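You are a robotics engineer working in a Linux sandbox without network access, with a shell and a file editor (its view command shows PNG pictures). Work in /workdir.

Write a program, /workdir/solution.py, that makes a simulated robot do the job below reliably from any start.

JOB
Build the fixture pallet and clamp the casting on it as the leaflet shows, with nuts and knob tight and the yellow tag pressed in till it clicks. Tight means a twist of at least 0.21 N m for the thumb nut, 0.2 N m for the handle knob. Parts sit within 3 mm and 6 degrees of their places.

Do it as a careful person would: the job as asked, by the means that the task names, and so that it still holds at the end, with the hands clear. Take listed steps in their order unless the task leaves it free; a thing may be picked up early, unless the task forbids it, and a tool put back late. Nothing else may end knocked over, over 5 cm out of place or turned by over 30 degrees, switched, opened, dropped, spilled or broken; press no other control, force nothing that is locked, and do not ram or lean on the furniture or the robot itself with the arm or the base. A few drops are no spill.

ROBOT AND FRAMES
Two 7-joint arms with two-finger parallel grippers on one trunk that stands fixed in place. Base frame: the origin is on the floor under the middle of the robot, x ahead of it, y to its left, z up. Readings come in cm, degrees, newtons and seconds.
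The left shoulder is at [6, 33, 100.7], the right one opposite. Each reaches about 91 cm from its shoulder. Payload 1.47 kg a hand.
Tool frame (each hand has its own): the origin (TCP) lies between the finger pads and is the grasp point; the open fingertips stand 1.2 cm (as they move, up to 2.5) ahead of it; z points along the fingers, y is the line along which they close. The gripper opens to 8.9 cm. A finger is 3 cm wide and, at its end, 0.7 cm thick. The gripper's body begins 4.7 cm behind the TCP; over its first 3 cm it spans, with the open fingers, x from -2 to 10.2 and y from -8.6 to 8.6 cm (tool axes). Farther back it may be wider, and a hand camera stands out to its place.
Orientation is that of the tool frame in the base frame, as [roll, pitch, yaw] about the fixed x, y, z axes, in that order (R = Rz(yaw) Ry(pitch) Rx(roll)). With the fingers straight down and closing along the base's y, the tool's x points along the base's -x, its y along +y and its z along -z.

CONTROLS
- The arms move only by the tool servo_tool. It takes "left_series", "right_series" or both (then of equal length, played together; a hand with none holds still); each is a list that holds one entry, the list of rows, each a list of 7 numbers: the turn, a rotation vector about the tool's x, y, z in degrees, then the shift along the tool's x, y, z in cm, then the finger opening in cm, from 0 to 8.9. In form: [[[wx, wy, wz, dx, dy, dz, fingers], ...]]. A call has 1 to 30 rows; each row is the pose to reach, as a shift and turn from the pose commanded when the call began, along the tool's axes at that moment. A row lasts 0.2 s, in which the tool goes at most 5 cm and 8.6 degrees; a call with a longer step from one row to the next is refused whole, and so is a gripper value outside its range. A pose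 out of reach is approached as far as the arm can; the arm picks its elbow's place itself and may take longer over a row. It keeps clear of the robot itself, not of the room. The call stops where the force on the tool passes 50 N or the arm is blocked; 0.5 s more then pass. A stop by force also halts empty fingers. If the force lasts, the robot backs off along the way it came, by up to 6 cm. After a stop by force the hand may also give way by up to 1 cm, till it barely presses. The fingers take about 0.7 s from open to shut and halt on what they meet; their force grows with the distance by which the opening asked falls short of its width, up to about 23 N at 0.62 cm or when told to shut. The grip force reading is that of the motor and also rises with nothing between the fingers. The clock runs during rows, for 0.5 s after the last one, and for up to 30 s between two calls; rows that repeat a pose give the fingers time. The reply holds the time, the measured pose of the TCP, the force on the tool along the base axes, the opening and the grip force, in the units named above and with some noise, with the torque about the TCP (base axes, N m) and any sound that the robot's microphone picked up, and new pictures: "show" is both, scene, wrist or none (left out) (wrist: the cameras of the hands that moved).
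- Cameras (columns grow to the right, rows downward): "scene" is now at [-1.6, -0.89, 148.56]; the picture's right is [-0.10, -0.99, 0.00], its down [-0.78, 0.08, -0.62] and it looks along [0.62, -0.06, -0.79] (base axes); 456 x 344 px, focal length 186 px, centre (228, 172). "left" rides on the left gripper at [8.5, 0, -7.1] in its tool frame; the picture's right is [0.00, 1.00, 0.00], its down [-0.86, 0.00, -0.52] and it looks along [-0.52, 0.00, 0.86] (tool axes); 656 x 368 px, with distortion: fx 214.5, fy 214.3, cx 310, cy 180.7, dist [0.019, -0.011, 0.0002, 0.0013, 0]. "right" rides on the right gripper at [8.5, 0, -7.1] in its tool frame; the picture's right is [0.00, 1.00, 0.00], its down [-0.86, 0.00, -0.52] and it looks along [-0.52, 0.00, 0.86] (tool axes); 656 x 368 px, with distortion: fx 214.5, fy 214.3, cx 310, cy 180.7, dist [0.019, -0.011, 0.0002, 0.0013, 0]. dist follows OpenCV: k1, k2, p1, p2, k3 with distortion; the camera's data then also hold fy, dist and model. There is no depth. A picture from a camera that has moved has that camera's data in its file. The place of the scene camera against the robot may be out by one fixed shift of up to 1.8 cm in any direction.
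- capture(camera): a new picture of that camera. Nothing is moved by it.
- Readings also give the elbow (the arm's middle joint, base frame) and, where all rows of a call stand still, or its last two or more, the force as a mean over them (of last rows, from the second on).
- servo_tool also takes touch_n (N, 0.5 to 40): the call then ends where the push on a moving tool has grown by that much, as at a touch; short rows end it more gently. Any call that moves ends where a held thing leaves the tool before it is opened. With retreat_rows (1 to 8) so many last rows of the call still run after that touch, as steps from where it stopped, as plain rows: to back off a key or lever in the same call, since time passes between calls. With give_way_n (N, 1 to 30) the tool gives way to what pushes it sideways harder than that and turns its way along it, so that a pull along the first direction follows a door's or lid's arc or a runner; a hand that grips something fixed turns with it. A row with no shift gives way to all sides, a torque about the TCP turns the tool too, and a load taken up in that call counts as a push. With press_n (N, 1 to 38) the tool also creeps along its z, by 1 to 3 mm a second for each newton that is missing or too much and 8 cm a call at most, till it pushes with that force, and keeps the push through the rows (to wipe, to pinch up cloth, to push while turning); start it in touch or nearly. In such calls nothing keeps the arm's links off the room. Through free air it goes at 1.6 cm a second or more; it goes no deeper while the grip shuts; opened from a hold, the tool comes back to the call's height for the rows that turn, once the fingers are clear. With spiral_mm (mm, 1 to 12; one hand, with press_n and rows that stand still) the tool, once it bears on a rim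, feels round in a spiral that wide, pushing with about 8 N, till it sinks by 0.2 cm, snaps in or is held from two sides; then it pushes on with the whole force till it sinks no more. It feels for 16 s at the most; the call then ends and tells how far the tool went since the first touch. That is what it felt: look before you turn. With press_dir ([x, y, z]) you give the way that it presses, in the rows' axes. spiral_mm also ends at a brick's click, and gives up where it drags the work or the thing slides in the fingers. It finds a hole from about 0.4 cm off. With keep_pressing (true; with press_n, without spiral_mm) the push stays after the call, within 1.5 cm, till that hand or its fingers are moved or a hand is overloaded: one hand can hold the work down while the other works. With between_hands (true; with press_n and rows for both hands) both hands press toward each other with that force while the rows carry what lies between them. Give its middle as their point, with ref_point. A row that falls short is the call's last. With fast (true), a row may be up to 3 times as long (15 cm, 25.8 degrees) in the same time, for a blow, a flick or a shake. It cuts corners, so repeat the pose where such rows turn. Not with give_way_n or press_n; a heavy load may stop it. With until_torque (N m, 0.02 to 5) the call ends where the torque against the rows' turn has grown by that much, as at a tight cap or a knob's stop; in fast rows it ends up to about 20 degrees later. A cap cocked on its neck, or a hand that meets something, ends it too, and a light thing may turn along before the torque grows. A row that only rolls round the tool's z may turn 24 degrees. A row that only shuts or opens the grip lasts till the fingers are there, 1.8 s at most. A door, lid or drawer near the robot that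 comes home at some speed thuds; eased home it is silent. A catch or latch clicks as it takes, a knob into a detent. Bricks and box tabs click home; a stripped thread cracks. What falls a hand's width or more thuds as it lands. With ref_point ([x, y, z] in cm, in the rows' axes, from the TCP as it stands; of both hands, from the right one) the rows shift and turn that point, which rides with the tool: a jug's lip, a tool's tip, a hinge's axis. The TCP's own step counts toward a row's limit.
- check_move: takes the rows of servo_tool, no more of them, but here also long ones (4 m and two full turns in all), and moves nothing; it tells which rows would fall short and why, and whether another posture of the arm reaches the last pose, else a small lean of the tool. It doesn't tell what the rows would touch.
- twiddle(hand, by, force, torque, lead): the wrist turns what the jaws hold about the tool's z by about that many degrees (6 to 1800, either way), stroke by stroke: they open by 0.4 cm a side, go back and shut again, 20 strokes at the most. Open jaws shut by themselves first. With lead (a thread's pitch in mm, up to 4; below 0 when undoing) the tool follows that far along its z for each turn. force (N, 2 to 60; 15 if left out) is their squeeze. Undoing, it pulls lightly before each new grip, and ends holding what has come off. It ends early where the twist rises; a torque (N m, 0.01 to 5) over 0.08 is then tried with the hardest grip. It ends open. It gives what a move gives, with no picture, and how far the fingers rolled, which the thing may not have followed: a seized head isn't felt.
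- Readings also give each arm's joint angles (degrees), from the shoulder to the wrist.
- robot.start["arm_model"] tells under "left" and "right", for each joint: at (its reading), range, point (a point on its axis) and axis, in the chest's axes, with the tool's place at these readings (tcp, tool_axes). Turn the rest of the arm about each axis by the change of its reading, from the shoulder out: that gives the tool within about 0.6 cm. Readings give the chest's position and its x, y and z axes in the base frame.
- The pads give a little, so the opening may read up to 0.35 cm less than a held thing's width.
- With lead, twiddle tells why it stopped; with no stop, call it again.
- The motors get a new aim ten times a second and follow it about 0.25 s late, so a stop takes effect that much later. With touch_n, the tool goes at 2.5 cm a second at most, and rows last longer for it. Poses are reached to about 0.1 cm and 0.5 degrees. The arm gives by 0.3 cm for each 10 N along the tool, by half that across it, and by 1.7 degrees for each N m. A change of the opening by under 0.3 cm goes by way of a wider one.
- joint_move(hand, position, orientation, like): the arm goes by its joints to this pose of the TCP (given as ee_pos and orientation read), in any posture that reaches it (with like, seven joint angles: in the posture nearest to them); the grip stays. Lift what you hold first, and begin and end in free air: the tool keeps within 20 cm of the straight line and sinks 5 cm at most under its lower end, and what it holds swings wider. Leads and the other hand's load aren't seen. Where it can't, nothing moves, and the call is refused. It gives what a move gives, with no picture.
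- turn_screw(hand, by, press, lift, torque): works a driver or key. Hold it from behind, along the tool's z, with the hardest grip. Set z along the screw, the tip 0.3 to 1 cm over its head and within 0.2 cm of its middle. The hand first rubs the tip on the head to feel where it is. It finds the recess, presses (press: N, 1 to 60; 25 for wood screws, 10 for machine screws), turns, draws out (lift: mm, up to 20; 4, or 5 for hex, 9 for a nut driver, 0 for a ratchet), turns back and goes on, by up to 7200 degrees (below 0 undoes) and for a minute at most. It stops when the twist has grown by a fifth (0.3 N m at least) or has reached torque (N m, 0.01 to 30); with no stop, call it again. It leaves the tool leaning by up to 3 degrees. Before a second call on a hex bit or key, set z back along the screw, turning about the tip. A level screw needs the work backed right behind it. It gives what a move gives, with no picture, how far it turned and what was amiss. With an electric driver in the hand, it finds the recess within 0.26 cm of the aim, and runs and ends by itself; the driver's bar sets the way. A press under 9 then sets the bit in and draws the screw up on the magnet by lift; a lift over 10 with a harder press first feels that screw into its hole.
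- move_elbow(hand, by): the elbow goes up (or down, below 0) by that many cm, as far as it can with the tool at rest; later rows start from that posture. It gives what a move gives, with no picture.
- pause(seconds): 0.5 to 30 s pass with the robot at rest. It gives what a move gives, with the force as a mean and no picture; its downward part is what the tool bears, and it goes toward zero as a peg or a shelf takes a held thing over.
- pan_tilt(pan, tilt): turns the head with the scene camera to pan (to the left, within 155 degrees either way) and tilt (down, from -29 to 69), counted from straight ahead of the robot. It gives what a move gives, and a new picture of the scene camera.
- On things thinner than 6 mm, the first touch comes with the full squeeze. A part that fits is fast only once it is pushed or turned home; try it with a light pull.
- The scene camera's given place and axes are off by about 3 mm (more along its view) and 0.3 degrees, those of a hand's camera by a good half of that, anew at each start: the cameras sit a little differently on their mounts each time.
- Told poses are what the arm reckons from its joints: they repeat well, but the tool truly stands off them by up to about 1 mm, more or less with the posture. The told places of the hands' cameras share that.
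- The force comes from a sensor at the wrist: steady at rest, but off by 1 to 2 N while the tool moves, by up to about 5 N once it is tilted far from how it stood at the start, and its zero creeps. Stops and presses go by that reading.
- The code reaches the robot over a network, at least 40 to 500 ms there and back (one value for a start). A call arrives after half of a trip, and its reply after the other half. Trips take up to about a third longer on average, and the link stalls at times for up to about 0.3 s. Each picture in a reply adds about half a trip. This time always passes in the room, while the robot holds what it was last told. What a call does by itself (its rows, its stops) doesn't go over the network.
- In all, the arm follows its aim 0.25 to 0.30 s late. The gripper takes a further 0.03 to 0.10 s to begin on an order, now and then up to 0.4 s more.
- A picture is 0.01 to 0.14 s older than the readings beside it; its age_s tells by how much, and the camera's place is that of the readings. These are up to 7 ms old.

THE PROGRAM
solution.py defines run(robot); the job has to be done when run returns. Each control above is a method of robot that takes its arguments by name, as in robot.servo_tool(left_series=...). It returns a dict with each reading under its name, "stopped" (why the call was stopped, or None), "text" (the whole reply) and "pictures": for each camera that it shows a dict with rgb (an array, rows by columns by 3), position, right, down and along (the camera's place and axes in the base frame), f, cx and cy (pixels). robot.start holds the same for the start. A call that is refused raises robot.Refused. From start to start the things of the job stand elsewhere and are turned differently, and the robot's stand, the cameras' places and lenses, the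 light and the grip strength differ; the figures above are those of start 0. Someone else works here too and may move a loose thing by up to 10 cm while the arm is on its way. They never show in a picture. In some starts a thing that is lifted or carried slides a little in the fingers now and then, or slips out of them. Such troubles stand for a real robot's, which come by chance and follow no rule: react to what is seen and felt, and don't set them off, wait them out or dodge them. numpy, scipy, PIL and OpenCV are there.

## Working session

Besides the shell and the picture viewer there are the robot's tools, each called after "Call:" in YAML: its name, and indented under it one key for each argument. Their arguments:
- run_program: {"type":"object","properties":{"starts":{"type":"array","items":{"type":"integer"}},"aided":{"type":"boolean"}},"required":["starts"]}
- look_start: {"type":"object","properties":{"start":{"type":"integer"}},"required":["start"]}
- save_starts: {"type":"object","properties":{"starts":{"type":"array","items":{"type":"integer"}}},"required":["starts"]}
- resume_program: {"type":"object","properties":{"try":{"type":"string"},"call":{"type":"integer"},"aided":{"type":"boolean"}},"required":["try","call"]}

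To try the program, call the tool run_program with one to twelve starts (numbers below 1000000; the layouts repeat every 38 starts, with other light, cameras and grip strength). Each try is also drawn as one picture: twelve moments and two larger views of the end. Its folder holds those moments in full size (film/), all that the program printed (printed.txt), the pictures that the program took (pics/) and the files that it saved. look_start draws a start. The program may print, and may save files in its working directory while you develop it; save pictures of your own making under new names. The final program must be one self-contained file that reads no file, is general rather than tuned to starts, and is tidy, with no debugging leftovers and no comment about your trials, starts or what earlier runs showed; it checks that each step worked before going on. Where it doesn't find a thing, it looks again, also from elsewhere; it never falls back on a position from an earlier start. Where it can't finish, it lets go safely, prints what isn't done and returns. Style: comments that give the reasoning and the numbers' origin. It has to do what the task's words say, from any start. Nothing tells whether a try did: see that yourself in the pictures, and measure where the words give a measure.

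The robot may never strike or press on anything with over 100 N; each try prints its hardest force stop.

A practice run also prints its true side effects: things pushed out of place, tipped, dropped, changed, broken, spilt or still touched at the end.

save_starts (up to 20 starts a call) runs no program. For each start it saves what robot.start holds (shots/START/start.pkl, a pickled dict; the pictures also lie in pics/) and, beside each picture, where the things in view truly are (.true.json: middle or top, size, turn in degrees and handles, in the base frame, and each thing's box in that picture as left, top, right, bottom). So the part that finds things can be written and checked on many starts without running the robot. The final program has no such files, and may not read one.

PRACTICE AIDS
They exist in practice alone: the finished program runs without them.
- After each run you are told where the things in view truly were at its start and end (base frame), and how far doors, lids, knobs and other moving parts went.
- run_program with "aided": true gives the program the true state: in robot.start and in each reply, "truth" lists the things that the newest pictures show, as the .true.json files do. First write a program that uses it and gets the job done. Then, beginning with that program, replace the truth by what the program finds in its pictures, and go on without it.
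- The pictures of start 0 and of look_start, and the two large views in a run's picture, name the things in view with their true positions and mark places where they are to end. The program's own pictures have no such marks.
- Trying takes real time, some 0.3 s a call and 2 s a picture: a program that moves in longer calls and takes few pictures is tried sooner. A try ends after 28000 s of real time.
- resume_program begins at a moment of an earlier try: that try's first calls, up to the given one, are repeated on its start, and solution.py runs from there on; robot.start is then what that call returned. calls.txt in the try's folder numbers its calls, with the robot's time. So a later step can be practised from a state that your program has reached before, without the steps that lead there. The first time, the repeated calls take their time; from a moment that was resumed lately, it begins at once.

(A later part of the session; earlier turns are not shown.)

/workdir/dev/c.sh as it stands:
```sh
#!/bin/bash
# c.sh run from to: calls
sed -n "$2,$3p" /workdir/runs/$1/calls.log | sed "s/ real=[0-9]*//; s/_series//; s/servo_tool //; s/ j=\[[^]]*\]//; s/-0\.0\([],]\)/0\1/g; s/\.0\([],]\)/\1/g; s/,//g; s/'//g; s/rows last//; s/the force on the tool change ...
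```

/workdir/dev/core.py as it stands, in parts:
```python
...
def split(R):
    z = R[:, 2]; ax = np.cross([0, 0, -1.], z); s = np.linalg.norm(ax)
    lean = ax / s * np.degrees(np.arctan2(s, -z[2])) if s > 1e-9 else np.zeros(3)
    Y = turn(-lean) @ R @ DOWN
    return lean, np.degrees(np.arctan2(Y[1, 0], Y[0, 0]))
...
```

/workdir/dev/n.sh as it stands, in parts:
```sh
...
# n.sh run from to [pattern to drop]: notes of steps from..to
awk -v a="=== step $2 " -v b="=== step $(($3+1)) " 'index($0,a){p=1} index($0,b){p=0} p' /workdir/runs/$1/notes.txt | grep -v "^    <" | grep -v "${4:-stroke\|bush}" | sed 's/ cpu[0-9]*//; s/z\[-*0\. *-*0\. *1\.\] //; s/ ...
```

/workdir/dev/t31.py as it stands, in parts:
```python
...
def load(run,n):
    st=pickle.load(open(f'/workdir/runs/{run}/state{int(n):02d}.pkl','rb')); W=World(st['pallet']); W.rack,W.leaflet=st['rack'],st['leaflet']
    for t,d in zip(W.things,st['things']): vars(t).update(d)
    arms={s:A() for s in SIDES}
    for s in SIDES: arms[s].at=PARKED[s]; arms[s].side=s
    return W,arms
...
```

```bash
cd /workdir; free -m; for s in 40 43 44 49 66; do ls runs/022_start$s | head -5; done; for s in 57 62 41 45 46 48 50; do python dev/s.py 022 $s | cut -c1-1300; done
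```

```text
               total        used        free      shared  buff/cache   available
Mem:            3984         299        3765          13          86        3684
Swap:              0           0           0
calls.log
pics
printed.txt
solution.py
calls.log
pics
printed.txt
solution.py
calls.log
pics
printed.txt
solution.py
calls.log
pics
printed.txt
solution.py
calls.log
pics
printed.txt
solution.py
## 022_start57
0post@12 163s/230 G <21:MISHAP the rest post slipped from the fingers>  <26:seek <rest post [68.8  -0.24 76.65] z[-1.    0.0>  <27:seek <rest post [72.3  20.69 88.62] z[-0.06  0.9>  <39:survey again rack (array([ 59.18, -13.46,  74.8 > Gp | 1post@52 77s/105 UGpS | 2post@74 272s/345 G <82:MISHAP the rest post slipped from the fingers>  <87:seek <rest post [82.03  4.89 75.05] z[0.78 0.62 >  <89:nudge 5.49 <rest post [82.1   4.9  75.05] z[0.78>  <99:seek <rest post [76.58 17.71 75.05] z[0. 1. 0.] > 2 <104:seek <rest post [76.37 29.79 77.91] z[ 0.85 -0.4>  <106:seek <rest post [81.5   4.76 75.05] z[-0.85 -0.5> 2G2 <126:notice <tag [ 41.9  -18.27  74.85] z[ 0. -0. -1.>  <127:notice <tag [ 41.9  -18.27  74.85] z[ 0. -0. -1.> Gp | 3post@138 119s/235  <149:survey again rack (array([ 59.18, -13.43,  74.8 >  <149:MISHAP no rest post is to be seen>  <164:survey again rack (array([ 59.21, -13.46,  74.8 >  <164:CRASH Traceback (most recent call last):> 
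## 022_start62
0post@12 234s/1133 G <21:MISHAP the rest post slipped from the fingers>  <26:seek <rest post [ 42.6  -38.77  75.05] z[-0.19 ->  <27:seek <rest post [ 42.76 -39.21  77.3 ] z[0. 0. 1>  <40:survey again rack (array([ 46.2 , -17.81,  74.79> GUp | 1post@58 181s/256 2G <67:MISHAP the rest post slipped from the fingers>  <72:seek <rest post [65.92 -7.67 75.05] z[ 0.37 -0.9> 2G <87:REFUSED joint_move {'hand': 'left', 'position': > U <91:MISHAP the left arm does not get there> U <106:seek <rest post [ 39.81 -19.73  78.9 ] z[0. 0. 1> GpS | 2post@122 126s/165 2G2Gp | 3post@152 180s/252 2 <157:seek <rest post [66.64 13.3  76.99] z[ 0.   -1. >  <158:seek <rest post [66.66 12.09 77.07] z[-0.    1. >  <170:survey again rack (array([ 46.17, -17.81,  74.79> 2 <175:seek <rest post [84.59 40.93 94.75] z[ 0.85 -0.4>  <176:seek <rest post ?>>  <184:CRASH Traceback (most recent call last):> 
## 022_start41
0post@11 179s/279 G <19:MISHAP the rest post slipped from the fingers>  <24:seek <rest post [58.08 -3.89 75.94] z[-0.99 -0.0>  <25:seek <rest post [ 38.32 -17.85  78.25] z[-0.13 ->  <37:survey again rack (array([ 54.07, -18.5 ,  74.8 > 2Gp | 1post@51 46s/60 GpS | 2post@67 39s/66 Gp | 3post@79 294s/510  <91:survey again rack (array([ 54.09, -18.5 ,  74.8 >  <91:MISHAP no rest post is to be seen>  <106:survey again rack (array([ 54.08, -18.5 ,  74.8 >  <106:MISHAP no rest post is to be seen>  <121:survey again rack (array([ 54.09, -18.49,  74.8 > 2 <126:seek <rest post [71.88 11.69 77.14] z[0.09 0.99 >  <127:seek <rest post ?>>  <134:CRASH Traceback (most recent call last):> 
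## 022_start45
0post@12 40s/50 Gp | 1post@24 41s/50 Gp | 2post@37 38s/52 Gp | 3post@50 60s/77 GpS | 4tag@68 49s/66 GpP | 5ball@87 108s/156 G <94:MISHAP the datum ball slipped from the fingers>  <99:seek <datum ball [ 42.32 -10.45  77.9 ] z[0.21 0> 2GGp | 6pill@127 39s/64 Gp | 7spig@140 41s/58 Gp | 8nut@153 45s/98 Gpt | 9bloc@173 34s/47 Gp | 10knob@185 62s/148 GpSt | 11slee@206 45s/66 Gp | 12slee@220 9s/10  <222:CRASH Traceback (most recent call last):> 
## 022_start46
0post@11 76s/95 UG <20:MISHAP the rest post slipped from the fingers>  <25:seek <rest post [46.25 -1.36 80.5 ] z[0. 0. 1.] > Gp | 1post@39 36s/40 Gp | 2post@52 35s/48 GpS | 3post@66 43s/57 2Gp | 4tag@81 38s/51 GpS | 5ball@97 30s/42 Gp | 6pill@109 42s/65 2Gp | 7spig@124 35s/50 Gp | 8nut@136 50s/95 Gpt | 9bloc@157 35s/52 Gp | 10knob@170 43s/85 Gpt | 11slee@190 43s/72 Gp | 12slee@204 73s/112 G <212:MISHAP the clamp sleeve slipped from the fingers>  <217:seek <clamp sleeve [ 62.11 -26.25  80.05] z[0. 0> Gp | 13cast@231 37s/47 Gp <245:CRASH Traceback (most recent call last):> 
## 022_start48
0post@11 127s/945 G <20:MISHAP the rest post slipped from the fingers>  <25:seek <rest post [ 61.76 -17.01  76.65] z[ 0.28 -> Gp | 1post@38 74s/91 G <46:MISHAP the rest post slipped from the fingers>  <51:seek <rest post [ 78.73 -43.13  75.05] z[0.24 0.> Gp | 2post@64 32s/40 Gp | 3post@76 164s/226  <76:aside <clamp sleeve [ 70.96 -37.05  80.05] z[0. > G2G2Gp | 4tag@123 38s/55 Gp | 5ball@138 246s/301 G <146:MISHAP the datum ball slipped from the fingers>  <151:seek <datum ball [ 65.41 -14.82  74.9 ] z[-0.97 >  <152:seek <datum ball [76.39  2.63 76.25] z[-0.02 -0.> 2G <162:MISHAP the datum ball slipped from the fingers>  <167:seek <datum ball [ 64.93 -15.14  74.9 ] z[-0.97 > 2G2GGp | 6pill@209 134s/180 G <216:MISHAP the centre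 pillar slipped from the finger>  <221:seek <centre pillar [ 68.06 -21.31  77.38] z[0.4> 2G <232:MISHAP the centre pillar slipped from the finger>  <237:seek <centre pillar ?>>  <239:seek <centre pillar ?>>  <251:survey again rack (array([ 58.94, -33.54,  74.79>  <251:nudge 5.00 <centre pillar [83.4  -8.11 75.78] z[>  <251:CRASH Traceback (most recent call last):> 
## 022_start50
0post@11 96s/116 UG <20:MISHAP the rest post slipped from the fingers>  <25:seek <rest post [45.17 -1.6  87.02] z[0.7  0.16 >  <26:seek <rest post [42.7  18.18 75.05] z[ 0.83 -0.5> Gp | 1post@40 43s/49 Gp | 2post@53 136s/176 G <61:MISHAP the rest post slipped from the fingers>  <66:seek <rest post [ 61.09 -36.21  76.65] z[ 0.06  > 2G2Gp | 3post@97 116s/157 2G2Gp | 4tag@128 112s/142 G <136:MISHAP the tag slipped from the fingers>  <141:seek <tag ?>>  <142:seek <tag [ 42.65 -40.31  75.17] z[ 0.06 -0.87  > 2GpP | 5ball@165 36s/41 Gp | 6pill@178 35s/45 Gp | 7spig@191 40s/50 Gp | 8nut@204 123s/145 G <213:MISHAP the thumb nut slipped from the fingers>  <218:seek <thumb nut [ 72.91 -14.07  74.8 ] z[ 0. -0.> 2GG <246:CRASH Traceback (most recent call last):> 
```

```bash
cd /workdir; for s in 57 62 41; do echo "## $s"; grep -E "DROP|FOUND|seek|sought <|second look|survey again|MISHAP|nudge|gripped|=== step|plan <|^    <rest post" runs/022_start$s/notes.txt | sed 's/rest post/P/g; s/ cpu[0-9]*//; s/  */ /g; s/lean [0-9]*->.*goal/->/; s/rack (array.*//' | cut -c1-210 | awk '!/^ <P.*placed/' | head -${N:-62}; done
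```

```text
## 57
 <P [58.29 3.69 77.3 ] z[0. 0. 1.] yaw 0 m0.64>
 <P [51.02 4.11 77.3 ] z[0. 0. 1.] yaw 0 m0.61>
 <P [79.03 2.71 77.3 ] z[0. 0. 1.] yaw 0 m0.56>
 <P [65.21 2.66 77.3 ] z[0. 0. 1.] yaw 0 m0.54>
[12 40s] === step 0 P real 1006
[12 40s] plan <P [65.21 2.66 77.3 ] z[0. 0. 1.] yaw 0 m0.54> left cost 0.5 final True -> [70.51 20.08 79.4 ]
[14 49s] plan <P [65.24 2.69 77.3 ] z[0. 0. 1.] yaw 0 m0.54> left cost 0.3 final True -> [70.51 20.08 79.4 ]
[18 59s] gripped 2.04 [ 0.02 0. -0.02] [-0. -0.4 0.39]
[21 66s] DROP P [69.02 15.76 87.79] 0.0
[21 66s] MISHAP the P slipped from the fingers
[26 75s] seek <P [68.8 -0.24 76.65] z[-1. 0.02 0. ] yaw 179 m0.47>
[27 82s] sought <P [72.3 20.69 88.62] z[-0.06 0.92 0.39] yaw 143 m0.37 lean>
[27 82s] seek <P [72.3 20.69 88.62] z[-0.06 0.92 0.39] yaw 143 m0.37 lean>
[28 89s] sought <P [57.79 5.83 77.3 ] z[0. 0. 1.] yaw 0 m0.26>
[39 134s] survey again 
 <P [51.02 4.13 77.3 ] z[0. 0. 1.] yaw 0 m0.73>
 <P [58.28 3.69 77.3 ] z[0. 0. 1.] yaw 0 m0.61>
 <P [79.05 2.7 77.3 ] z[0. 0. 1.] yaw 0 m0.55>
 <P ?>
[39 134s] FOUND <P ?> truth [([68.7, 14.4, 78.3], 91), ([78.9, 2.6, 77.3], 0), ([58.1, 3.7, 77.3], 0), ([50.9, 4.1, 77.3], 0)]
[39 134s] plan <P [51.02 4.13 77.3 ] z[0. 0. 1.] yaw 0 m0.73> left cost 0.9 final True -> [70.51 20.08 79.4 ]
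[41 175s] plan <P [50.77 3.83 77.3 ] z[0. 0. 1.] yaw 0 m0.73> left cost 0.4 final True -> [70.51 20.08 79.4 ]
[45 184s] gripped 2.08 [0.01 0.01 0.06] [-0.18 -0.1 -0.29]
[52 203s] === step 1 P real 1236
[54 213s] plan <P [58.28 3.69 77.3 ] z[0. 0. 1.] yaw 0 m0.61> left cost 0.9 final True -> [70.54 12.08 79.4 ]
[55 219s] plan <P [58.2 3.58 77.3 ] z[0. 0. 1.] yaw 0 m0.61> left cost 0.3 final True -> [70.54 12.08 79.4 ]
[59 228s] gripped 2.08 [-0.02 -0. -0.03] [-0.25 0. 0.19]
[74 280s] === step 2 P real 1341
[74 280s] plan <P [79.05 2.7 77.3 ] z[0. 0. 1.] yaw 0 m0.55> left cost 1.8 final True -> [55.71 20.03 79.4 ]
[75 284s] plan <P [79.12 2.64 77.3 ] z[0. 0. 1.] yaw 0 m0.55> left cost 1.5 final True -> [55.71 20.03 79.4 ]
[79 294s] gripped 2.08 [ 0. -0.02 0.01] [0.1 0.2 0.17]
[82 300s] DROP P [77.44 3.39 91.87] 0.0
[82 300s] MISHAP the P slipped from the fingers
[87 309s] seek <P [82.03 4.89 75.05] z[0.78 0.62 0. ] yaw 39 m0.48>
[89 320s] sought <P [82.1 4.9 75.05] z[0.78 0.62 0. ] yaw 38 m0.55>
[89 320s] FOUND <P [82.1 4.9 75.05] z[0.78 0.62 0. ] yaw 38 m0.55> truth [([68.1, 14.7, 78.3], 91), ([81.8, 4.9, 75.1], 91), ([70.4, 12.0, 79.4], 0), ([70.4, 20.0, 79.4], 0)]
[89 320s] plan <P [82.1 4.9 75.05] z[0.78 0.62 0. ] yaw 38 m0.55> right cost 30.8 final False -> [ 59.01 -19.03 76.65]
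[89 320s] nudge 5.49 <P [82.1 4.9 75.05] z[0.78 0.62 0. ] yaw 38 m0.55> [-4.24 -4.24 0. ]
[99 362s] seek <P [76.58 17.71 75.05] z[0. 1. 0.] yaw 90 m0.66>
[100 367s] sought <P [76.58 17.7 75.05] z[0. 1. 0.] yaw 90 m0.50>
[100 367s] FOUND <P [76.58 17.7 75.05] z[0. 1. 0.] yaw 90 m0.50> truth [([68.1, 14.7, 78.3], 91), ([80.3, 4.2, 75.1], 91), ([70.4, 12.0, 79.4], 0), ([70.4, 20.0, 79.4], 0)]
[100 367s] plan <P [76.58 17.7 75.05] z[0. 1. 0.] yaw 90 m0.50> left cost inf 
[103 386s] second look <P ?>
[104 391s] seek <P [76.37 29.79 77.91] z[ 0.85 -0.45 -0.27] yaw 100 m0.43 lean>
[106 404s] sought <P [81.5 4.76 75.05] z[-0.85 -0.53 0. ] yaw -148 m0.37>
[106 404s] seek <P [81.5 4.76 75.05] z[-0.85 -0.53 0. ] yaw -148 m0.37>
[107 415s] sought <P [81.49 4.78 75.05] z[-0.85 -0.52 -0. ] yaw 32 m0.42>
[107 415s] FOUND <P [81.49 4.78 75.05] z[-0.85 -0.52 -0. ] yaw 32 m0.42> truth [([68.1, 14.7, 78.3], 91), ([80.3, 4.2, 75.1], 91), ([70.4, 12.0, 79.4], 0), ([70.4, 20.0, 79.4], 0)]
[107 415s] plan <P [81.49 4.78 75.05] z[-0.85 -0.52 -0. ] yaw 32 m0.42> right cost 5.9 final True -> [55.71 20.03 79.4 ]
[111 450s] second look <P [80.46 4.32 75.05] z[ 0.88 0.47 -0. ] yaw -152 m0.57>
[111 450s] plan <P [80.46 4.32 75.05] z[ 0.88 0.47 -0. ] yaw -152 m0.57> right cost 11.2 final False -> [56. -5.61 76.65]
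[113 467s] plan <P [80.21 4.5 75.05] z[ 0.85 0.53 -0. ] yaw -148 m0.57> right cost 10.7 final False -> [56. -5.61 76.65]
[117 487s] gripped 2.24 [-0.04 0. 0.1 ] [ 0.12 -0. 0.32]
[124 507s] plan <P [56.02 -5.59 76.62] z[-0.71 0.71 0. ] yaw -74 m0.57> right cost 2.8 final True -> [55.71 20.03 79.4 ]
[126 516s] second look <P [56.35 -5.51 76.65] z[-0.67 0.74 -0. ] yaw -48 m0.81>
[126 516s] plan <P [56.35 -5.51 76.65] z[-0.67 0.74 -0. ] yaw -48 m0.81> right cost 3.2 final True -> [55.71 20.03 79.4 ]
[127 522s] plan <P [56.55 -5.71 76.65] z[-0.67 0.74 -0. ] yaw -48 m0.81> right cost 2.8 final True -> [55.71 20.03 79.4 ]
[130 530s] gripped 2.08 [ 0.01 -0.09 0.03] [ 0.09 -0.1 0.15]
[138 552s] === step 3 P real 1686
[149 594s] survey again 
 <P ?>
[149 594s] MISHAP no P is to be seen
## 62
 <P [ 44.31 -41.25 77.3 ] z[0. 0. 1.] yaw 0 m0.70>
 <P [ 49.82 -43.15 77.3 ] z[0. 0. 1.] yaw 0 m0.60>
 <P [ 68.94 -17.8 77.3 ] z[0. 0. 1.] yaw 0 m0.56>
 <P [37.96 0.49 75.05] z[0.08 1. 0. ] yaw 85 m0.63>
[12 36s] === step 0 P real 95
[12 36s] plan <P [ 49.82 -43.15 77.3 ] z[0. 0. 1.] yaw 0 m0.60> right cost 1.3 final True -> [60.44 14.99 79.39]
[14 64s] plan <P [ 49.78 -43.13 77.3 ] z[0. 0. 1.] yaw 0 m0.60> right cost 1.0 final True -> [60.44 14.99 79.39]
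[18 72s] gripped 2.09 [-0.06 0.03 0.04] [-0.2 0.3 -0. ]
[21 79s] DROP P [ 52.49 -28.93 85.47] 0.0
[21 79s] MISHAP the P slipped from the fingers
[26 88s] seek <P [ 42.6 -38.77 75.05] z[-0.19 -0.98 0. ] yaw -101 m0.37>
[27 112s] sought <P [ 42.76 -39.21 77.3 ] z[0. 0. 1.] yaw 0 m0.35>
[27 112s] seek <P [ 42.76 -39.21 77.3 ] z[0. 0. 1.] yaw 0 m0.35>
[29 138s] sought <P [ 42.69 -39.5 80.34] z[ 0.29 -0.75 0.6 ] yaw -57 m0.29 lean>
[40 182s] survey again 
 <P [ 44.33 -41.27 77.3 ] z[0. 0. 1.] yaw 0 m0.72>
 <P [ 68.92 -17.85 77.3 ] z[0. 0. 1.] yaw 0 m0.61>
 <P [37.98 0.5 75.05] z[0.08 1. 0. ] yaw 85 m0.68>
 <P [74.74 17.09 79.11] z[ 0.69 -0.26 0.67] yaw -14 m0.39 lean>
[40 182s] FOUND <P [ 68.92 -17.85 77.3 ] z[0. 0. 1.] yaw 0 m0.61> truth [([68.9, -17.8, 77.3], 0), ([37.9, 0.5, 75.1], 91), ([66.1, -46.7, 75.1], 91), ([44.2, -41.2, 77.3], 0)]
[40 182s] plan <P [ 44.33 -41.27 77.3 ] z[0. 0. 1.] yaw 0 m0.72> right cost 1.3 final True -> [60.44 14.99 79.39]
[42 219s] plan <P [ 44.33 -41.27 77.3 ] z[0. 0. 1.] yaw 0 m0.72> right cost 1.0 final True -> [60.44 14.99 79.39]
[45 228s] gripped 2.09 [ 0.01 -0.01 0.01] [-0.1 0.4 -0. ]
[58 270s] === step 1 P real 1228
[58 270s] plan <P [ 68.92 -17.85 77.3 ] z[0. 0. 1.] yaw 0 m0.61> right cost 0.5 final True -> [60.45 6.99 79.39]
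[60 280s] second look <P [ 68.91 -17.69 77.3 ] z[0. 0. 1.] yaw 0 m0.38>
[60 280s] plan <P [ 68.91 -17.69 77.3 ] z[0. 0. 1.] yaw 0 m0.38> right cost 0.4 final True -> [60.45 6.99 79.39]
[64 289s] gripped 2.09 [0.04 0.06 0.04] [ 0.2 -0. 0.39]
[67 295s] DROP P [65.92 -9.02 84.18] 0.0
[67 295s] MISHAP the P slipped from the fingers
[72 303s] seek <P [65.92 -7.67 75.05] z[ 0.37 -0.93 0. ] yaw -68 m0.55>
[74 314s] sought <P [66.25 -8.89 75.05] z[-0.38 0.92 0. ] yaw 113 m0.54>
[74 314s] FOUND <P [66.25 -8.89 75.05] z[-0.38 0.92 0. ] yaw 113 m0.54> truth [([65.8, -9.1, 75.1], 91), ([37.9, 0.5, 75.1], 91), ([66.1, -46.7, 75.1], 91), ([60.4, 15.0, 79.4], 0)]
[74 314s] plan <P [66.25 -8.89 75.05] z[-0.38 0.92 0. ] yaw 113 m0.54> right cost 4.2 final True -> [60.45 6.99 79.39]
[77 329s] second look <P [66.29 -8.63 75.05] z[-0.36 0.93 -0. ] yaw -69 m0.56>
[77 329s] plan <P [66.29 -8.63 75.05] z[-0.36 0.93 -0. ] yaw -69 m0.56> left cost 4.2 final True -> [60.45 6.99 79.39]
[79 340s] plan <P [66.36 -9. 75.05] z[-0.35 0.94 -0. ] yaw -69 m0.56> left cost 3.6 final True -> [60.45 6.99 79.39]
[84 350s] gripped 2.24 [-0.79 -1.06 -0.63] [ 0.11 -0.4 -0.8 ]
[91 372s] MISHAP the left arm does not get there
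[106 413s] seek <P [ 39.81 -19.73 78.9 ] z[0. 0. 1.] yaw 0 m0.45>
[107 417s] sought <P [ 39.88 -19.78 78.9 ] z[0. 0. 1.] yaw 0 m0.58>
[107 417s] FOUND <P [ 39.88 -19.78 78.9 ] z[0. 0. 1.] yaw 0 m0.58> truth [([39.8, -19.7, 78.9], 0), ([37.9, 0.5, 75.1], 91), ([66.1, -46.7, 75.1], 91), ([60.5, 15.0, 79.4], 0)]
[107 417s] plan <P [ 39.88 -19.78 78.9 ] z[0. 0. 1.] yaw 0 m0.58> left cost 0.0 final True -> [60.45 6.99 79.39]
[108 420s] plan <P [ 39.95 -19.82 78.9 ] z[0. 0. 1.] yaw 0 m0.58> left cost 0.0 final True -> [60.45 6.99 79.39]
[112 428s] gripped 2.09 [ 0.01 -0.07 -0.03] [ 0. -0.1 -0.4]
[122 451s] === step 2 P real 1484
[122 451s] plan <P [37.98 0.5 75.05] z[0.08 1. 0. ] yaw 85 m0.68> left cost 7.2 final False -> [ 45.86 -24.09 76.65]
[124 479s] second look <P [37.95 0.46 75.05] z[ 0.08 1. -0. ] yaw -94 m0.66>
[124 479s] plan <P [37.95 0.46 75.05] z[ 0.08 1. -0. ] yaw -94 m0.66> left cost 7.2 final False -> [ 45.86 -24.09 76.65]
[125 490s] plan <P [37.94 0.42 75.05] z[ 0.08 1. -0. ] yaw -95 m0.66> left cost 6.9 final False -> [ 45.86 -24.09 76.65]
[129 506s] gripped 2.24 [-0.03 0.02 0.06] [-0.1 -0.1 -0.38]
[137 526s] plan <P [ 45.91 -24.16 76.62] z[-0. -1. 0.] yaw 61 m0.66> right cost 3.0 final True -> [45.64 14.98 79.39]
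[140 541s] second look <P [ 45.91 -24.23 76.65] z[-0. -1. -0.] yaw 90 m0.78>
[140 541s] plan <P [ 45.91 -24.23 76.65] z[-0. -1. -0.] yaw 90 m0.78> right cost 2.9 final True -> [45.64 14.98 79.39]
[141 550s] plan <P [ 45.92 -23.95 76.65] z[-0.01 -1. -0. ] yaw 89 m0.78> right cost 2.7 final True -> [45.64 14.98 79.39]
[145 559s] gripped 2.05 [-0. -0.02 0.04] [ 0.01 -0.3 0.02]
[152 577s] === step 3 P real 1649
[152 577s] plan <P [74.74 17.09 79.11] z[ 0.69 -0.26 0.67] yaw -14 m0.39 lean> left cost 9.5 final False -> [ 45.85 -12.15 76.65]
[155 596s] second look <P ?>
[157 606s] seek <P [66.64 13.3 76.99] z[ 0. -1. 0.04] yaw -3 m0.33 lean>
[158 614s] sought <P [66.66 12.09 77.07] z[-0. 1. -0.05] yaw -4 m0.37 lean>
[158 614s] seek <P [66.66 12.09 77.07] z[-0. 1. -0.05] yaw -4 m0.37 lean>
## 41
 <P [ 62.49 -38.57 77.3 ] z[0. 0. 1.] yaw 0 m0.70>
 <P [ 57.36 -36.03 77.3 ] z[0. 0. 1.] yaw 0 m0.69>
 <P [36.59 -8.4 77.3 ] z[0. 0. 1.] yaw 0 m0.66>
 <P [68.86 -2.06 77.3 ] z[0. 0. 1.] yaw 0 m0.44>
[11 40s] === step 0 P real 985
[11 40s] plan <P [36.59 -8.4 77.3 ] z[0. 0. 1.] yaw 0 m0.66> left cost 0.5 final True -> [65.46 15.01 79.4 ]
[13 50s] plan <P [36.63 -8.4 77.3 ] z[0. 0. 1.] yaw 0 m0.66> left cost 0.3 final True -> [65.46 15.01 79.4 ]
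[16 60s] gripped 2.07 [-0.02 -0.03 -0.05] [-0.13 0.2 0.1 ]
[19 68s] DROP P [42.21 -3.75 89.28] 0.0
[19 68s] MISHAP the P slipped from the fingers
[24 77s] seek <P [58.08 -3.89 75.94] z[-0.99 -0.03 -0.16] yaw 62 m0.35 lean>
[25 86s] sought <P [ 38.32 -17.85 78.25] z[-0.13 -0.88 -0.46] yaw 41 m0.31 lean>
[25 86s] seek <P [ 38.32 -17.85 78.25] z[-0.13 -0.88 -0.46] yaw 41 m0.31 lean>
[26 94s] sought <P ?>
[37 140s] survey again 
 <P [ 62.47 -38.56 77.3 ] z[0. 0. 1.] yaw 0 m0.72>
 <P [ 57.34 -36.01 77.3 ] z[0. 0. 1.] yaw 0 m0.68>
 <P [68.85 -2.03 77.3 ] z[0. 0. 1.] yaw 0 m0.48>
 <P ?>
[37 140s] FOUND <P [68.85 -2.03 77.3 ] z[0. 0. 1.] yaw 0 m0.48> truth [([16.5, -7.6, 5.7], 91), ([57.3, -36.0, 77.3], 0), ([68.8, -2.0, 77.3], 0), ([62.4, -38.5, 77.3], 0)]
[37 140s] plan <P [68.85 -2.03 77.3 ] z[0. 0. 1.] yaw 0 m0.48> left cost 0.7 final True -> [65.46 15.01 79.4 ]
[40 185s] second look <P [68.82 -2.03 77.3 ] z[0. 0. 1.] yaw 0 m0.44>
[40 185s] plan <P [68.82 -2.03 77.3 ] z[0. 0. 1.] yaw 0 m0.44> left cost 0.8 final True -> [65.46 15.01 79.4 ]
[41 191s] plan <P [68.91 -2.15 77.3 ] z[0. 0. 1.] yaw 0 m0.44> left cost 0.4 final True -> [65.46 15.01 79.4 ]
[45 201s] gripped 2.07 [-0.04 0.07 0.06] [0.1 0.2 0.39]
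[51 219s] === step 1 P real 1264
[51 219s] plan <P [ 62.47 -38.56 77.3 ] z[0. 0. 1.] yaw 0 m0.72> right cost 1.3 final True -> [65.47 7.01 79.4 ]
[53 228s] plan <P [ 62.44 -38.53 77.3 ] z[0. 0. 1.] yaw 0 m0.72> right cost 1.1 final True -> [65.47 7.01 79.4 ]
[56 237s] gripped 2.04 [0.01 0.03 0.07] [0.23 0.2 0.1 ]
[67 265s] === step 2 P real 1324
[67 265s] plan <P [ 57.34 -36.01 77.3 ] z[0. 0. 1.] yaw 0 m0.68> right cost 0.5 final True -> [50.66 15. 79.4 ]
[68 270s] plan <P [ 57.36 -36.02 77.3 ] z[0. 0. 1.] yaw 0 m0.68> right cost 0.4 final True -> [50.66 15. 79.4 ]
[71 278s] gripped 2.07 [ 0.03 -0. 0.09] [ 0.1 -0. 0.39]
[79 304s] === step 3 P real 1390
[91 350s] survey again 
 <P ?>
[91 350s] MISHAP no P is to be seen
[106 430s] survey again 
 <P ?>
[106 430s] MISHAP no P is to be seen
[121 509s] survey again 
 <P [80.58 28.75 79.52] z[ 0.72 -0.28 0.63] yaw -28 m0.25 lean>
[121 509s] plan <P [80.58 28.75 79.52] z[ 0.72 -0.28 0.63] yaw -28 m0.25 lean> left cost 7.8 final False -> [ 43.48 -13.63 76.65]
[124 554s] second look <P ?>
[126 565s] seek <P [71.88 11.69 77.14] z[0.09 0.99 0.1 ] yaw 16 m0.46 lean>
[127 571s] sought <P ?>
[127 571s] seek <P ?>
[128 577s] sought <P [71.74 12.77 76.89] z[-0.03 1. 0.03] yaw 4 m0.31 lean>
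 self.seek(thing, place, views)
 File "solution.py", line 2417, in seek
 _seek(self, thing, place, views)
 File "solution.py", line 1738, in seek
```

```bash
cd /workdir; dev/c.sh 022_start62 77 92 330; cd dev; cat t27.py | head -12; python t32.py 022_start57 022_start62; ls ../runs/022_start57/pics | head -80 | tr '\n' ' ' | sed 's/[0-9]*_[a-z]*\.\(json\|true.json\) //g'
```

```text
77 t=329.2 {right: 12 [6.61 -48.21 36.88 1.62 2.65 -0.04 8.9] show: wrist} p=[63.85 -10.1 87.78] o=[-162.2 9.5 -96.7] F=[0.3 0.1 -0.2] T=[-0.01 0.01 -0.01] gap=8.89 
78 t=335.1 {right: 17 [-21.34 -7.94 -97.07 49.39 -2.42 -26.18 8.9]} p=[52.09 -62.07 104.83] o=[-179.9 0 -0.1] F=[0.2 0.2 0.3] T=[-0.03 0.01 0] gap=8.89 
79 t=340.2 {left: 21 [-26.81 39.38 65.12 14.15 69.71 18.39 8.9] show: wrist} p=[65.96 -7.74 86.68] o=[179.9 -45.1 -68.9] F=[0.3 -0.6 -0.1] T=[0.06 0.06 -0.03] gap=8.89 
80 t=342.9 {left: 6 [-0.15 -0.1 0.25 -4.69 0.07 5.17 4.55]} p=[65.99 -8.15 79.72] o=[179.9 -45.2 -68.9] F=[0.1 -0.6 -0.7] T=[0.01 0.03 -0.01] gap=4.51 
81 t=344.0 {left: 1 [-0.15 -0.2 0.25 -0.04 -0.04 -0.03 4.55]} p=[66.09 -8.02 79.78] o=[-179.7 -44.6 -69.7] F=[0.5 -0.3 -0.4] T=[0 0.06 -0.05] gap=4.51 
82 t=345.8 {left: 7 [0 0 0 -2.03 0.01 2.06 4.55] touch_n: 7} p=[65.73 -8.69 78.65] o=[-179.2 -45.1 -70.7] F=[0.2 -1 -0.5] T=[0.06 0.05 0] gap=4.51 the left forearm leant on something up to 36 N | hardest press of base trunk or arm so far: 31 N | stops so far: 1 | STOP 6: the arm was blocked (forearm on something outside); the co
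83 t=347.9 {left: 5 [0 0 0 -0.88 0.58 1.6 4.55] touch_n: 7} p=[65.39 -9.4 77] o=[-179.2 -45.2 -70.7] F=[0.5 -0.5 -0.5] T=[0.01 0.07 -0.04] gap=4.51 the left forearm leant on something up to 14 N | hardest press of base trunk or arm so far: 31 N | stops so far: 1
84 t=349.7 {left: 1 [0 0 0 0 0 0 0]} p=[65.36 -9.4 77] o=[-179.3 -45.4 -70.4] F=[0.1 -1.4 2.6] T=[0.03 0.07 -0.02] gap=2.24 the left forearm leant on something up to 9 N | hardest press of base trunk or arm so far: 31 N | stops so far: 1
85 t=351.1 {left: 3 [0 0 0 1.05 -0.01 -1.07 0]} p=[65.55 -9.21 78.39] o=[-179.1 -45.2 -70.4] F=[0.2 -0.5 -2.5] T=[-0.04 0.02 -0.03] gap=2.24 TRUE[-0.05 -0.09 -0.14] tilt 91/90 the left forearm leant on something up to 9 N | hardest press of base trunk or arm so far: 31 N | stops so far: 1
86 t=355.4 {left: 20 [-0.95 -83.2 55.41 -7.15 0.64 -15.07 0] show: wrist} p=[59.78 4.33 84.2] o=[-174.9 39.4 -115.5] F=[0.1 -0.1 -1.6] T=[-0.01 0.04 0.02] gap=2.24 TRUE[-0.07 -0.07 -0.08] tilt 6/6 left hand out of reach approached as far as the arm can: row 17 (row 17: joint 1 at its end (1 is at the shoulder); short by 0.5 cm a
87 t=362.1 {left: 28 [-42.76 20.09 -111.86 -50.85 33.07 11.96 0]} p=[51.7 62.05 104.88] o=[179.9 -0.3 0.5] F=[0.5 -0.1 -1.9] T=[0.01 0.06 0] gap=2.24 TRUE[-0.08 -0.09 -0.16] tilt 46/45 hardest press of base trunk or arm so far: 31 N | stops so far: 1
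88 t=368.5 {left: 28 [46.25 -26.84 113.47 7.15 56.77 21.09 0] show: wrist} p=[59.1 6.09 84.49] o=[-178.5 43.8 -117.9] F=[0.1 -0.5 -1.6] T=[0.06 0.01 0.05] gap=2.24 TRUE[-0.08 -0.08 -0.16] tilt 3/1 left hand out of reach approached as far as the arm can: row 26 (row 26: joint 1 at its end (1 is at the shoulder); short by 1.0 cm a
89 t=370.1 {left: 2 [-0.04 -0.78 1.52 0.38 -0.68 -0.34 0]} p=[59.22 6.12 84.42] o=[-178.6 43.8 -117.9] F=[0.2 0 -1.7] T=[-0.01 0.03 0.02] gap=2.24 TRUE[-0.03 -0.08 -0.17] tilt 3/1 left hand out of reach approached as far as the arm can: row 1 (row 1: joint 1 at its end (1 is at the shoulder); short by 0.4 cm and 1.0 degrees) | h
90 t=371.2 {left: 2 [0.06 -0.78 1.52 0.39 -0.59 -0.46 0]} p=[59.13 6.09 84.46] o=[-178.7 44.2 -118] F=[0 -0.1 -1.6] T=[0 -0.01 0.02] gap=2.24 TRUE[-0.01 -0.05 -0.11] tilt 2/1 left hand out of reach approached as far as the arm can: row 1 (row 1: joint 1 at its end (1 is at the shoulder); short by 0.4 cm and 1.0 degrees) | hardes
91 t=372.2 {left: 2 [0.1 -0.38 1.43 0.36 -0.66 -0.38 0]} p=[59.14 6.12 84.47] o=[-178.7 44.2 -118] F=[0.3 -0.2 -1.6] T=[0.01 0.03 0.03] gap=2.24 TRUE[ 0.02 -0.06 -0.13] tilt 2/1 left hand out of reach approached as far as the arm can: row 1 (row 1: joint 1 at its end (1 is at the shoulder); short by 0.4 cm and 1.0 degrees) | har
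92 t=373.3 {left: 1 [0 0 0 0 0 0 0]} p=[59.14 6.11 84.47] o=[-178.7 44.2 -118] F=[0.3 0.1 -1.5] T=[-0.02 0.04 0.03] gap=2.24 TRUE[ 0.01 -0.05 -0.12] tilt 2/1 hardest press of base trunk or arm so far: 31 N | stops so far: 1
"""crops of a place in a run's pictures: run:x,y,z:from:to"""
from lib import *
def views_of(run,a,b):
    st=pickle.load(open(sorted(glob.glob(f'/workdir/runs/{run}/state*.pkl'))[0],'rb')); out=[]
    for f in sorted(glob.glob(f'/workdir/runs/{run}/pics/*.png')):
        k,s=os.path.basename(f)[:-4].split('_')
        if s!='scene' and a<=int(k)<=b:
            v=View(loadpic(f),st['arms'][s][0],8.9); v.told[:3,3]-=st['arms'][s][1]; v.name=k+s[0]; out.append(v)
    return out
if __name__=='__main__':
    ims=[]
    for a in sys.argv[1:]:
022_start57 [(5, 17)]
022_start62 [(5, 17)]
000_left.png 000_right.png 000_scene.png 004_scene.png 005_left.png 005_right.png 006_left.png 006_right.png 008_left.png 008_right.png 009_left.png 009_right.png 011_left.png 011_right.png 012_left.png 012_right.png 014_left.png 014_right.png 015_left.png 015_right.png 017_left.png 017_right.png 021_left.png 037_left.png 039_left.png 041_left.png 046_left.png 046_right.png 048_left.png 048_right.png 049_left.png 049_right.png 051_left.png 051_right.png 052_left.png 052_right.png 054_left.png 054_right.png 055_left.png 055_right.png 
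```

```bash
cd /workdir; grep -E "^(4[0-9]|5[0-9]|7[0-9]|8[0-9]|9[0-9]) " runs/022_start62/calls.log | grep -E "left_series|hand': 'left" | sed -E 's/^([0-9]+) t=[0-9.]+ real=[0-9]+ ([a-z_]+).*p=(\[[^]]*\]) o=(\[[^]]*\]).*j=(\[[^]]*\]).*/\1 \2 \3 \4 \5/' | cut -c1-170; grep REFUSED runs/022_start62/notes.txt | cut -c1-500; grep "^82 " runs/022_start62/calls.log | cut -c300-900; grep -h "leant\|blocked" runs/0{18,19,20,21,22}*/calls.log | wc -l;  grep -c "leant\|blocked" runs/0{18,19,20,21,22}*/calls.log | grep -v ":0"; python - <<'E'
import pickle
s=pickle.load(open('/workdir/runs/022_start62/state01.pkl','rb')); print(s['pallet'][:3,3],s['leaflet'])
E
```

```text
40 servo_tool [48.39, -0.29, 95.88] [179.9, -0.1, 126.6] [92.6, 25.6, -65.0, 101.3, 24.8, 69.1, -106.1]
41 servo_tool [51.94, 62.02, 104.97] [179.8, 0.2, -0.1] [90.3, -49.5, -85.3, 83.4, -49.8, 98.0, -1.7]
79 servo_tool [65.96, -7.74, 86.68] [179.9, -45.1, -68.9] [156.4, -80.6, -101.9, 89.1, -73.2, 33.6, -9.7]
80 servo_tool [65.99, -8.15, 79.72] [179.9, -45.2, -68.9] [158.7, -86.9, -106.5, 86.4, -78.2, 28.9, -10.0]
81 servo_tool [66.09, -8.02, 79.78] [-179.7, -44.6, -69.7] [158.8, -86.8, -106.2, 86.0, -77.7, 29.8, -11.1]
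82 servo_tool [65.73, -8.69, 78.65] [-179.2, -45.1, -70.7] [159.7, -87.9, -107.1, 85.4, -78.5, 28.4, -11.4]
83 servo_tool [65.39, -9.4, 77.0] [-179.2, -45.2, -70.7] [161.2, -89.2, -108.5, 84.2, -79.9, 26.8, -10.7]
84 servo_tool [65.36, -9.4, 77.0] [-179.3, -45.4, -70.4] [161.1, -89.2, -108.6, 84.4, -80.1, 26.5, -10.3]
85 servo_tool [65.55, -9.21, 78.39] [-179.1, -45.2, -70.4] [160.5, -87.7, -107.8, 85.3, -79.6, 27.5, -9.7]
86 servo_tool [59.78, 4.33, 84.2] [-174.9, 39.4, -115.5] [175.3, -83.0, -88.9, 85.8, -112.7, 119.5, -44.4]
87 servo_tool [51.7, 62.05, 104.88] [179.9, -0.3, 0.5] [105.4, -84.7, -48.9, 81.9, -90.0, 131.1, 9.8]
88 servo_tool [59.1, 6.09, 84.49] [-178.5, 43.8, -117.9] [175.2, -80.5, -91.8, 87.0, -110.7, 122.0, -45.1]
89 servo_tool [59.22, 6.12, 84.42] [-178.6, 43.8, -117.9] [175.2, -82.1, -90.4, 86.9, -112.6, 123.1, -45.7]
90 servo_tool [59.13, 6.09, 84.46] [-178.7, 44.2, -118.0] [175.5, -82.9, -89.7, 86.9, -113.8, 124.2, -46.0]
91 servo_tool [59.14, 6.12, 84.47] [-178.7, 44.2, -118.0] [175.4, -83.9, -88.7, 87.0, -115.1, 125.1, -46.4]
92 servo_tool [59.14, 6.11, 84.47] [-178.7, 44.2, -118.0] [175.4, -83.9, -88.7, 87.0, -115.1, 125.1, -46.4]
93 servo_tool [59.02, 6.02, 84.35] [-178.8, 44.1, -118.6] [175.2, -85.2, -87.5, 87.7, -116.7, 125.9, -47.1]
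94 servo_tool [51.82, 61.98, 104.92] [-180.0, 0.3, 0.1] [104.2, -82.0, -52.1, 80.9, -86.9, 128.9, 9.1]
95 joint_move [51.99, 61.99, 104.99] [179.9, -0.2, 0.0] [-34.4, 12.8, 2.4, 87.4, -0.3, 79.7, -32.0]
96 servo_tool [40.21, -8.83, 85.08] [-163.6, 34.4, -122.1] [21.3, 36.1, 51.9, 106.7, -67.7, 77.7, -24.2]
97 servo_tool [38.15, -20.58, 82.26] [-178.8, 43.9, -148.0] [47.0, 56.8, 43.3, 74.9, -74.5, 92.0, -46.0]
98 servo_tool [38.24, -20.6, 82.24] [-179.1, 44.5, -148.2] [46.6, 57.9, 44.8, 74.3, -76.1, 93.4, -46.0]
99 servo_tool [38.27, -20.65, 78.7] [-179.0, 44.7, -148.1] [47.7, 61.1, 42.8, 73.6, -77.3, 91.2, -44.1]
[87 362s cpu139] REFUSED joint_move {'hand': 'left', 'position': [52.0, 62.0, 105.0], 'orientation': [180, 0, 0], 'like': [-32, 15, 0, 95, 0, 80, -32]} it found no way there; nothing moved
ing, up to 36 N | hardest press of base, trunk or arm so far: 31 N | stops so far: 1 | stopped in row 6 (left hand): the arm was blocked (forearm on something outside); the commanded pose is now the measured one
9
runs/018_start36/calls.log:5
runs/022_start62/calls.log:4
[53.04479396 10.98485488 77.18900554] [[ 4.99809339e-01  2.76134125e-02 -8.65695168e-01  8.27435032e+01]
 [-1.38067063e-02  9.99618677e-01  2.39139167e-02  1.69514391e+01]
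 [ 8.66025404e-01  0.00000000e+00  5.00000000e-01  8.77588095e+01]
 [ 0.00000000e+00  0.00000000e+00  0.00000000e+00  1.00000000e+00]]
```

```bash
cd /workdir; grep "leant\|blocked" runs/018_start36/calls.log | sed -E 's/^([0-9]+) t=[0-9.]+ real=[0-9]+ ([a-z_]+).*p=(\[[^]]*\]) o=(\[[^]]*\]).*j=(\[[^]]*\])/\1 \2 \3 \4 \5/' | cut -c1-260; cat > dev/q.py <<'E'
import re,glob,numpy as np
np.set_printoptions(precision=0,suppress=True,linewidth=200)
P=[];W=[]
for f in sorted(glob.glob('/workdir/runs/02[12]*/calls.log')+glob.glob('/workdir/runs/01[89]*/calls.log')):
    rows=[]
    for l in open(f):
        sides=[s for s in ('left','right') if s+'_series' in l or f"'hand': '{s}'" in l]
        for s,(p,j) in zip(sides,re.findall(r'p=(\[[^]]*\]).*?j=(\[[^]]*\])',l)):
            p,j=np.array(eval(p)),np.array(eval(j)); rows.append((int(l.split()[0]),s,p,j))
            if abs(abs(p[1])-62)<1 and abs(p[2]-105)<1: P.append((s,j,'joint_move' in l))
    if len(rows)<60: continue
    low=[r for r in rows if r[2][2]<92]
    J=np.array([r[3] for r in low])
    print(f.split('/')[-2],len(low),'min',J.min(0)[:6],'max',J.max(0)[:6],'j2<0:',(J[:,1]<0).sum(),'|j1|>100',(abs(J[:,0])>100).sum(), 'relax',sum('joint_move' in l for l in open(f)))
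for s in ('left','right'):
    print(s,[j for t,j,m in P if t==s and m][:2])
    J=np.array([j for t,j,m in P if t==s and not m]); print(len(J)); print(np.percentile(J,[0,5,25,50,75,95,100],axis=0))
E
python dev/q.py
```

```text
460 servo_tool [43.33, -21.29, 80.74] [-178.1, -46.1, -91.4] [-0.9, 60.0, 52.7, 108.3, -53.3, 3.0, -14.9] TRUE[ 0.11  0.06 -0.02] tilt 89/89 the left forearm leant on something, up to 55 N | hardest press of base, trunk or arm so far: 48 N | stops so far: 1 | 
461 servo_tool [44.3, -23.17, 80.67] [-175.4, -48.1, -93.6] [2.3, 62.3, 51.2, 104.0, -53.7, 1.2, -16.0] TRUE[ 0.1   0.04 -0.02] tilt 87/87 the left forearm leant on something, up to 63 N | hardest press of base, trunk or arm so far: 54 N | stops so far: 2 | st
462 servo_tool [45.47, -25.34, 78.99] [-174.7, -48.5, -94.2] [6.1, 67.2, 50.3, 97.3, -53.1, 2.1, -18.3] TRUE[ 0.03  0.12 -0.05] tilt 86/86 the left forearm leant on something, up to 12 N | hardest press of base, trunk or arm so far: 54 N | stops so far: 2
463 servo_tool [45.47, -25.34, 78.91] [-175.1, -48.3, -94.0] [6.0, 67.4, 50.7, 97.1, -53.0, 2.7, -18.6] the left forearm leant on something, up to 12 N | hardest press of base, trunk or arm so far: 54 N | stops so far: 2
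464 servo_tool [44.89, -24.59, 88.09] [-175.3, -48.1, -93.6] [-1.1, 58.2, 60.2, 103.0, -48.5, 9.9, -17.8] the left forearm leant on something, up to 10 N | hardest press of base, trunk or arm so far: 54 N | stops so far: 2
018_start0 85 min [-32. -11. -13.  57. -41.  28.] max [ 61.  67.  30. 150.  25.  72.] j2<0: 4 |j1|>100 0 relax 0
018_start21 474 min [ -55.  -75. -118.   67.  -77.   25.] max [175.  58.  88. 161.  58.  97.] j2<0: 84 |j1|>100 20 relax 1
018_start36 460 min [ -51.  -74. -106.   70.  -97.    1.] max [175.  67.  86. 161.  60. 101.] j2<0: 80 |j1|>100 12 relax 1
018_start4 739 min [-149.  -88. -116.   50. -113.   12.] max [160.  70. 119. 140.  75.  96.] j2<0: 66 |j1|>100 58 relax 4
019_start1 462 min [-78. -70. -99.  55. -93. -27.] max [127.  88. 126. 162. 112.  91.] j2<0: 71 |j1|>100 8 relax 4
019_start13 440 min [-124.  -76.  -63.   51.  -98.  -21.] max [ 96. 100. 131. 142.  91.  84.] j2<0: 46 |j1|>100 16 relax 5
019_start19 431 min [-49.  -5. -55.  55. -67.  22.] max [104.  65.  67. 136.  49.  92.] j2<0: 4 |j1|>100 2 relax 3
019_start9 377 min [-84. -51. -94.  45. -57. -11.] max [108. 101. 128. 147.  89. 100.] j2<0: 27 |j1|>100 7 relax 6
021_start47 467 min [ -80.  -59. -114.   47.  -79.   27.] max [165.  87.  83. 146. 104. 100.] j2<0: 11 |j1|>100 14 relax 2
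021_start51 556 min [-22.  10. -76.  52. -56.  24.] max [100.  76.  52. 128.  78.  78.] j2<0: 0 |j1|>100 0 relax 0
021_start57 59 min [ 25.  14. -52.  63. -48.  26.] max [ 92.  61. -10. 124.  60.  71.] j2<0: 0 |j1|>100 0 relax 1
021_start71 391 min [-143.  -62.  -74.   62.  -52.   26.] max [ 91.  65. 145. 152.  77.  87.] j2<0: 64 |j1|>100 42 relax 2
022_start41 49 min [ -23.  -76. -108.   70.  -83.   32.] max [144.  50.  40. 124.  21.  79.] j2<0: 3 |j1|>100 3 relax 0
022_start45 188 min [-12.  -3. -84.  56. -18.  21.] max [106.  81.  42. 142. 100.  97.] j2<0: 3 |j1|>100 13 relax 0
022_start46 199 min [-47.  -5. -31.  72. -60.  28.] max [ 60.  58.  71. 145.  57.  89.] j2<0: 2 |j1|>100 0 relax 1
022_start48 206 min [-69.   4.  -4.  52. -53.  18.] max [ 38.  73.  71. 128.  34.  94.] j2<0: 0 |j1|>100 0 relax 0
022_start50 206 min [-32. -11. -41.  64. -68.  26.] max [ 69.  54.  40. 149.  69.  90.] j2<0: 19 |j1|>100 0 relax 1
022_start57 99 min [ -26.  -66. -112.   50.  -79.   24.] max [168.  70.  46. 107.  32.  87.] j2<0: 10 |j1|>100 10 relax 1
022_start62 114 min [ -53.  -89. -131.   55. -117.   26.] max [176.  73.  87. 148.  62. 126.] j2<0: 21 |j1|>100 21 relax 2
left [array([-33.,  13.,   1.,  87.,  -0.,  80., -32.]), array([-34.,  13.,   2.,  87.,  -1.,  80., -32.])]
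294
[[-159.  -85. -142.   81.  -90.   80.  -54.]
 [ -65.  -34.  -99.   85.  -34.   80.  -47.]
 [ -34.   13.  -53.   86.   -1.   80.  -40.]
 [  -8.   14.  -28.   87.    3.   80.  -34.]
 [  12.   17.    2.   87.   10.   82.  -32.]
 [  91.   24.   39.   88.   22.   88.  -10.]
 [ 116.   51.  110.   89.   34.  131.   10.]]
right [array([-34.,  13.,   2.,  87.,  -1.,  80., -32.]), array([-34.,  13.,   2.,  87.,  -1.,  80., -32.])]
295
[[-158.  -68. -128.   81.  -70.   79.  -62.]
 [ -90.  -26.  -85.   84.  -43.   79.  -51.]
 [ -50.   13.  -37.   86.   -7.   80.  -37.]
 [ -34.   14.    2.   87.   -1.   80.  -32.]
 [  -2.   23.   21.   87.    7.   84.  -27.]
 [  89.   43.   88.   88.   27.   93.   -5.]
 [ 104.   52.  108.   89.   48.  113.    6.]]
```

```bash
cd /workdir; grep -n "def gripper_boxes" -B12 -A28 src/1_base.py; cat dev/j.py | head -30; ls shots | head -3
```

```text
86-
87-
88-def circle(radius, z, count, x=0, y=0):
89-    a = np.arange(count) * 2 * np.pi / count
90-    return np.c_[x + radius * np.cos(a), y + radius * np.sin(a), np.full(count, z)]
91-
92-
93-def fingertip(opening):
94-    """How far the fingertips stand ahead of the TCP: they swing on links 5.5 long, from 2.5 to 1.2."""
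95-    return np.sqrt(5.5 ** 2 - ((opening - 1.7) / 2) ** 2) - 3.0
96-
97-
98:def gripper_boxes(opening):
99-    """The hand as boxes (low corner, high corner) in the tool frame, as the other hand's camera shows it."""
100-    g, t = opening / 2, fingertip(opening)
101-    finger = [((-1.2, g, t - 0.5), (1.2, g + 0.7, t)),              # the pad's end has cut corners
102-              ((-1.6, g, t - 1.1), (1.6, g + 0.7, t - 0.4)),
103-              ((-1.6, g, t - 4.4), (1.6, g + 1.25, t - 1.1)),
104-              ((-1.7, g, t - 5.6), (1.7, g + 2.7, t - 4.0)),        # knuckle and links
105-              ((-1.9, min(g, 1.5), -7.0), (1.9, g + 4.3, t - 5.6))]
106-    mirrored = [((a[0], -b[1], a[2]), (b[0], -a[1], b[2])) for a, b in finger]
107-    body = [((-2.3, -5.2, -7.7), (2.3, 5.2, -4.7)),
108-            ((-3.7, -5.2, -15.0), (3.7, 5.2, -7.7)),
109-            ((-6.0, -2.5, -15.0), (-3.7, 2.5, -8.4)),               # connector
110-            ((3.7, -2.5, -14.0), (6.8, 2.5, -9.2)),                 # bracket
111-            ((6.8, -2.4, -12.3), (11.2, 2.4, -6.5)),                # camera
112-            ((-4.6, -4.6, -30.0), (4.6, 4.6, -15.0))]               # wrist
113-    return np.array(finger + mirrored + body)
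114-
import re,sys,numpy as np
for run in sys.argv[1:]:
  for side in ('right','left'):
    last=None; out=[]
    for l in open(f'/workdir/runs/{run}/calls.log'):
        if f"'{side}_series'" not in l and f"'hand': '{side}'" not in l: continue
        if "'left_series'" in l and "'right_series'" in l: continue
        p=np.array(eval(re.search(r' p=(\[[^]]*\])',l).group(1))); j=eval(re.search(r' j=(\[[^]]*\])',l).group(1))
        if last is None or np.linalg.norm((p-last)[:2])>8 or 'joint_move' in l:
            out.append(f"{'JM' if 'joint_move' in l else ''}({p[0]:.0f},{p[1]:.0f}):{j[0]:.0f},{j[1]:.0f},{j[2]:.0f}"); last=p
    print(run,side,' '.join(out))
0
1
10
```

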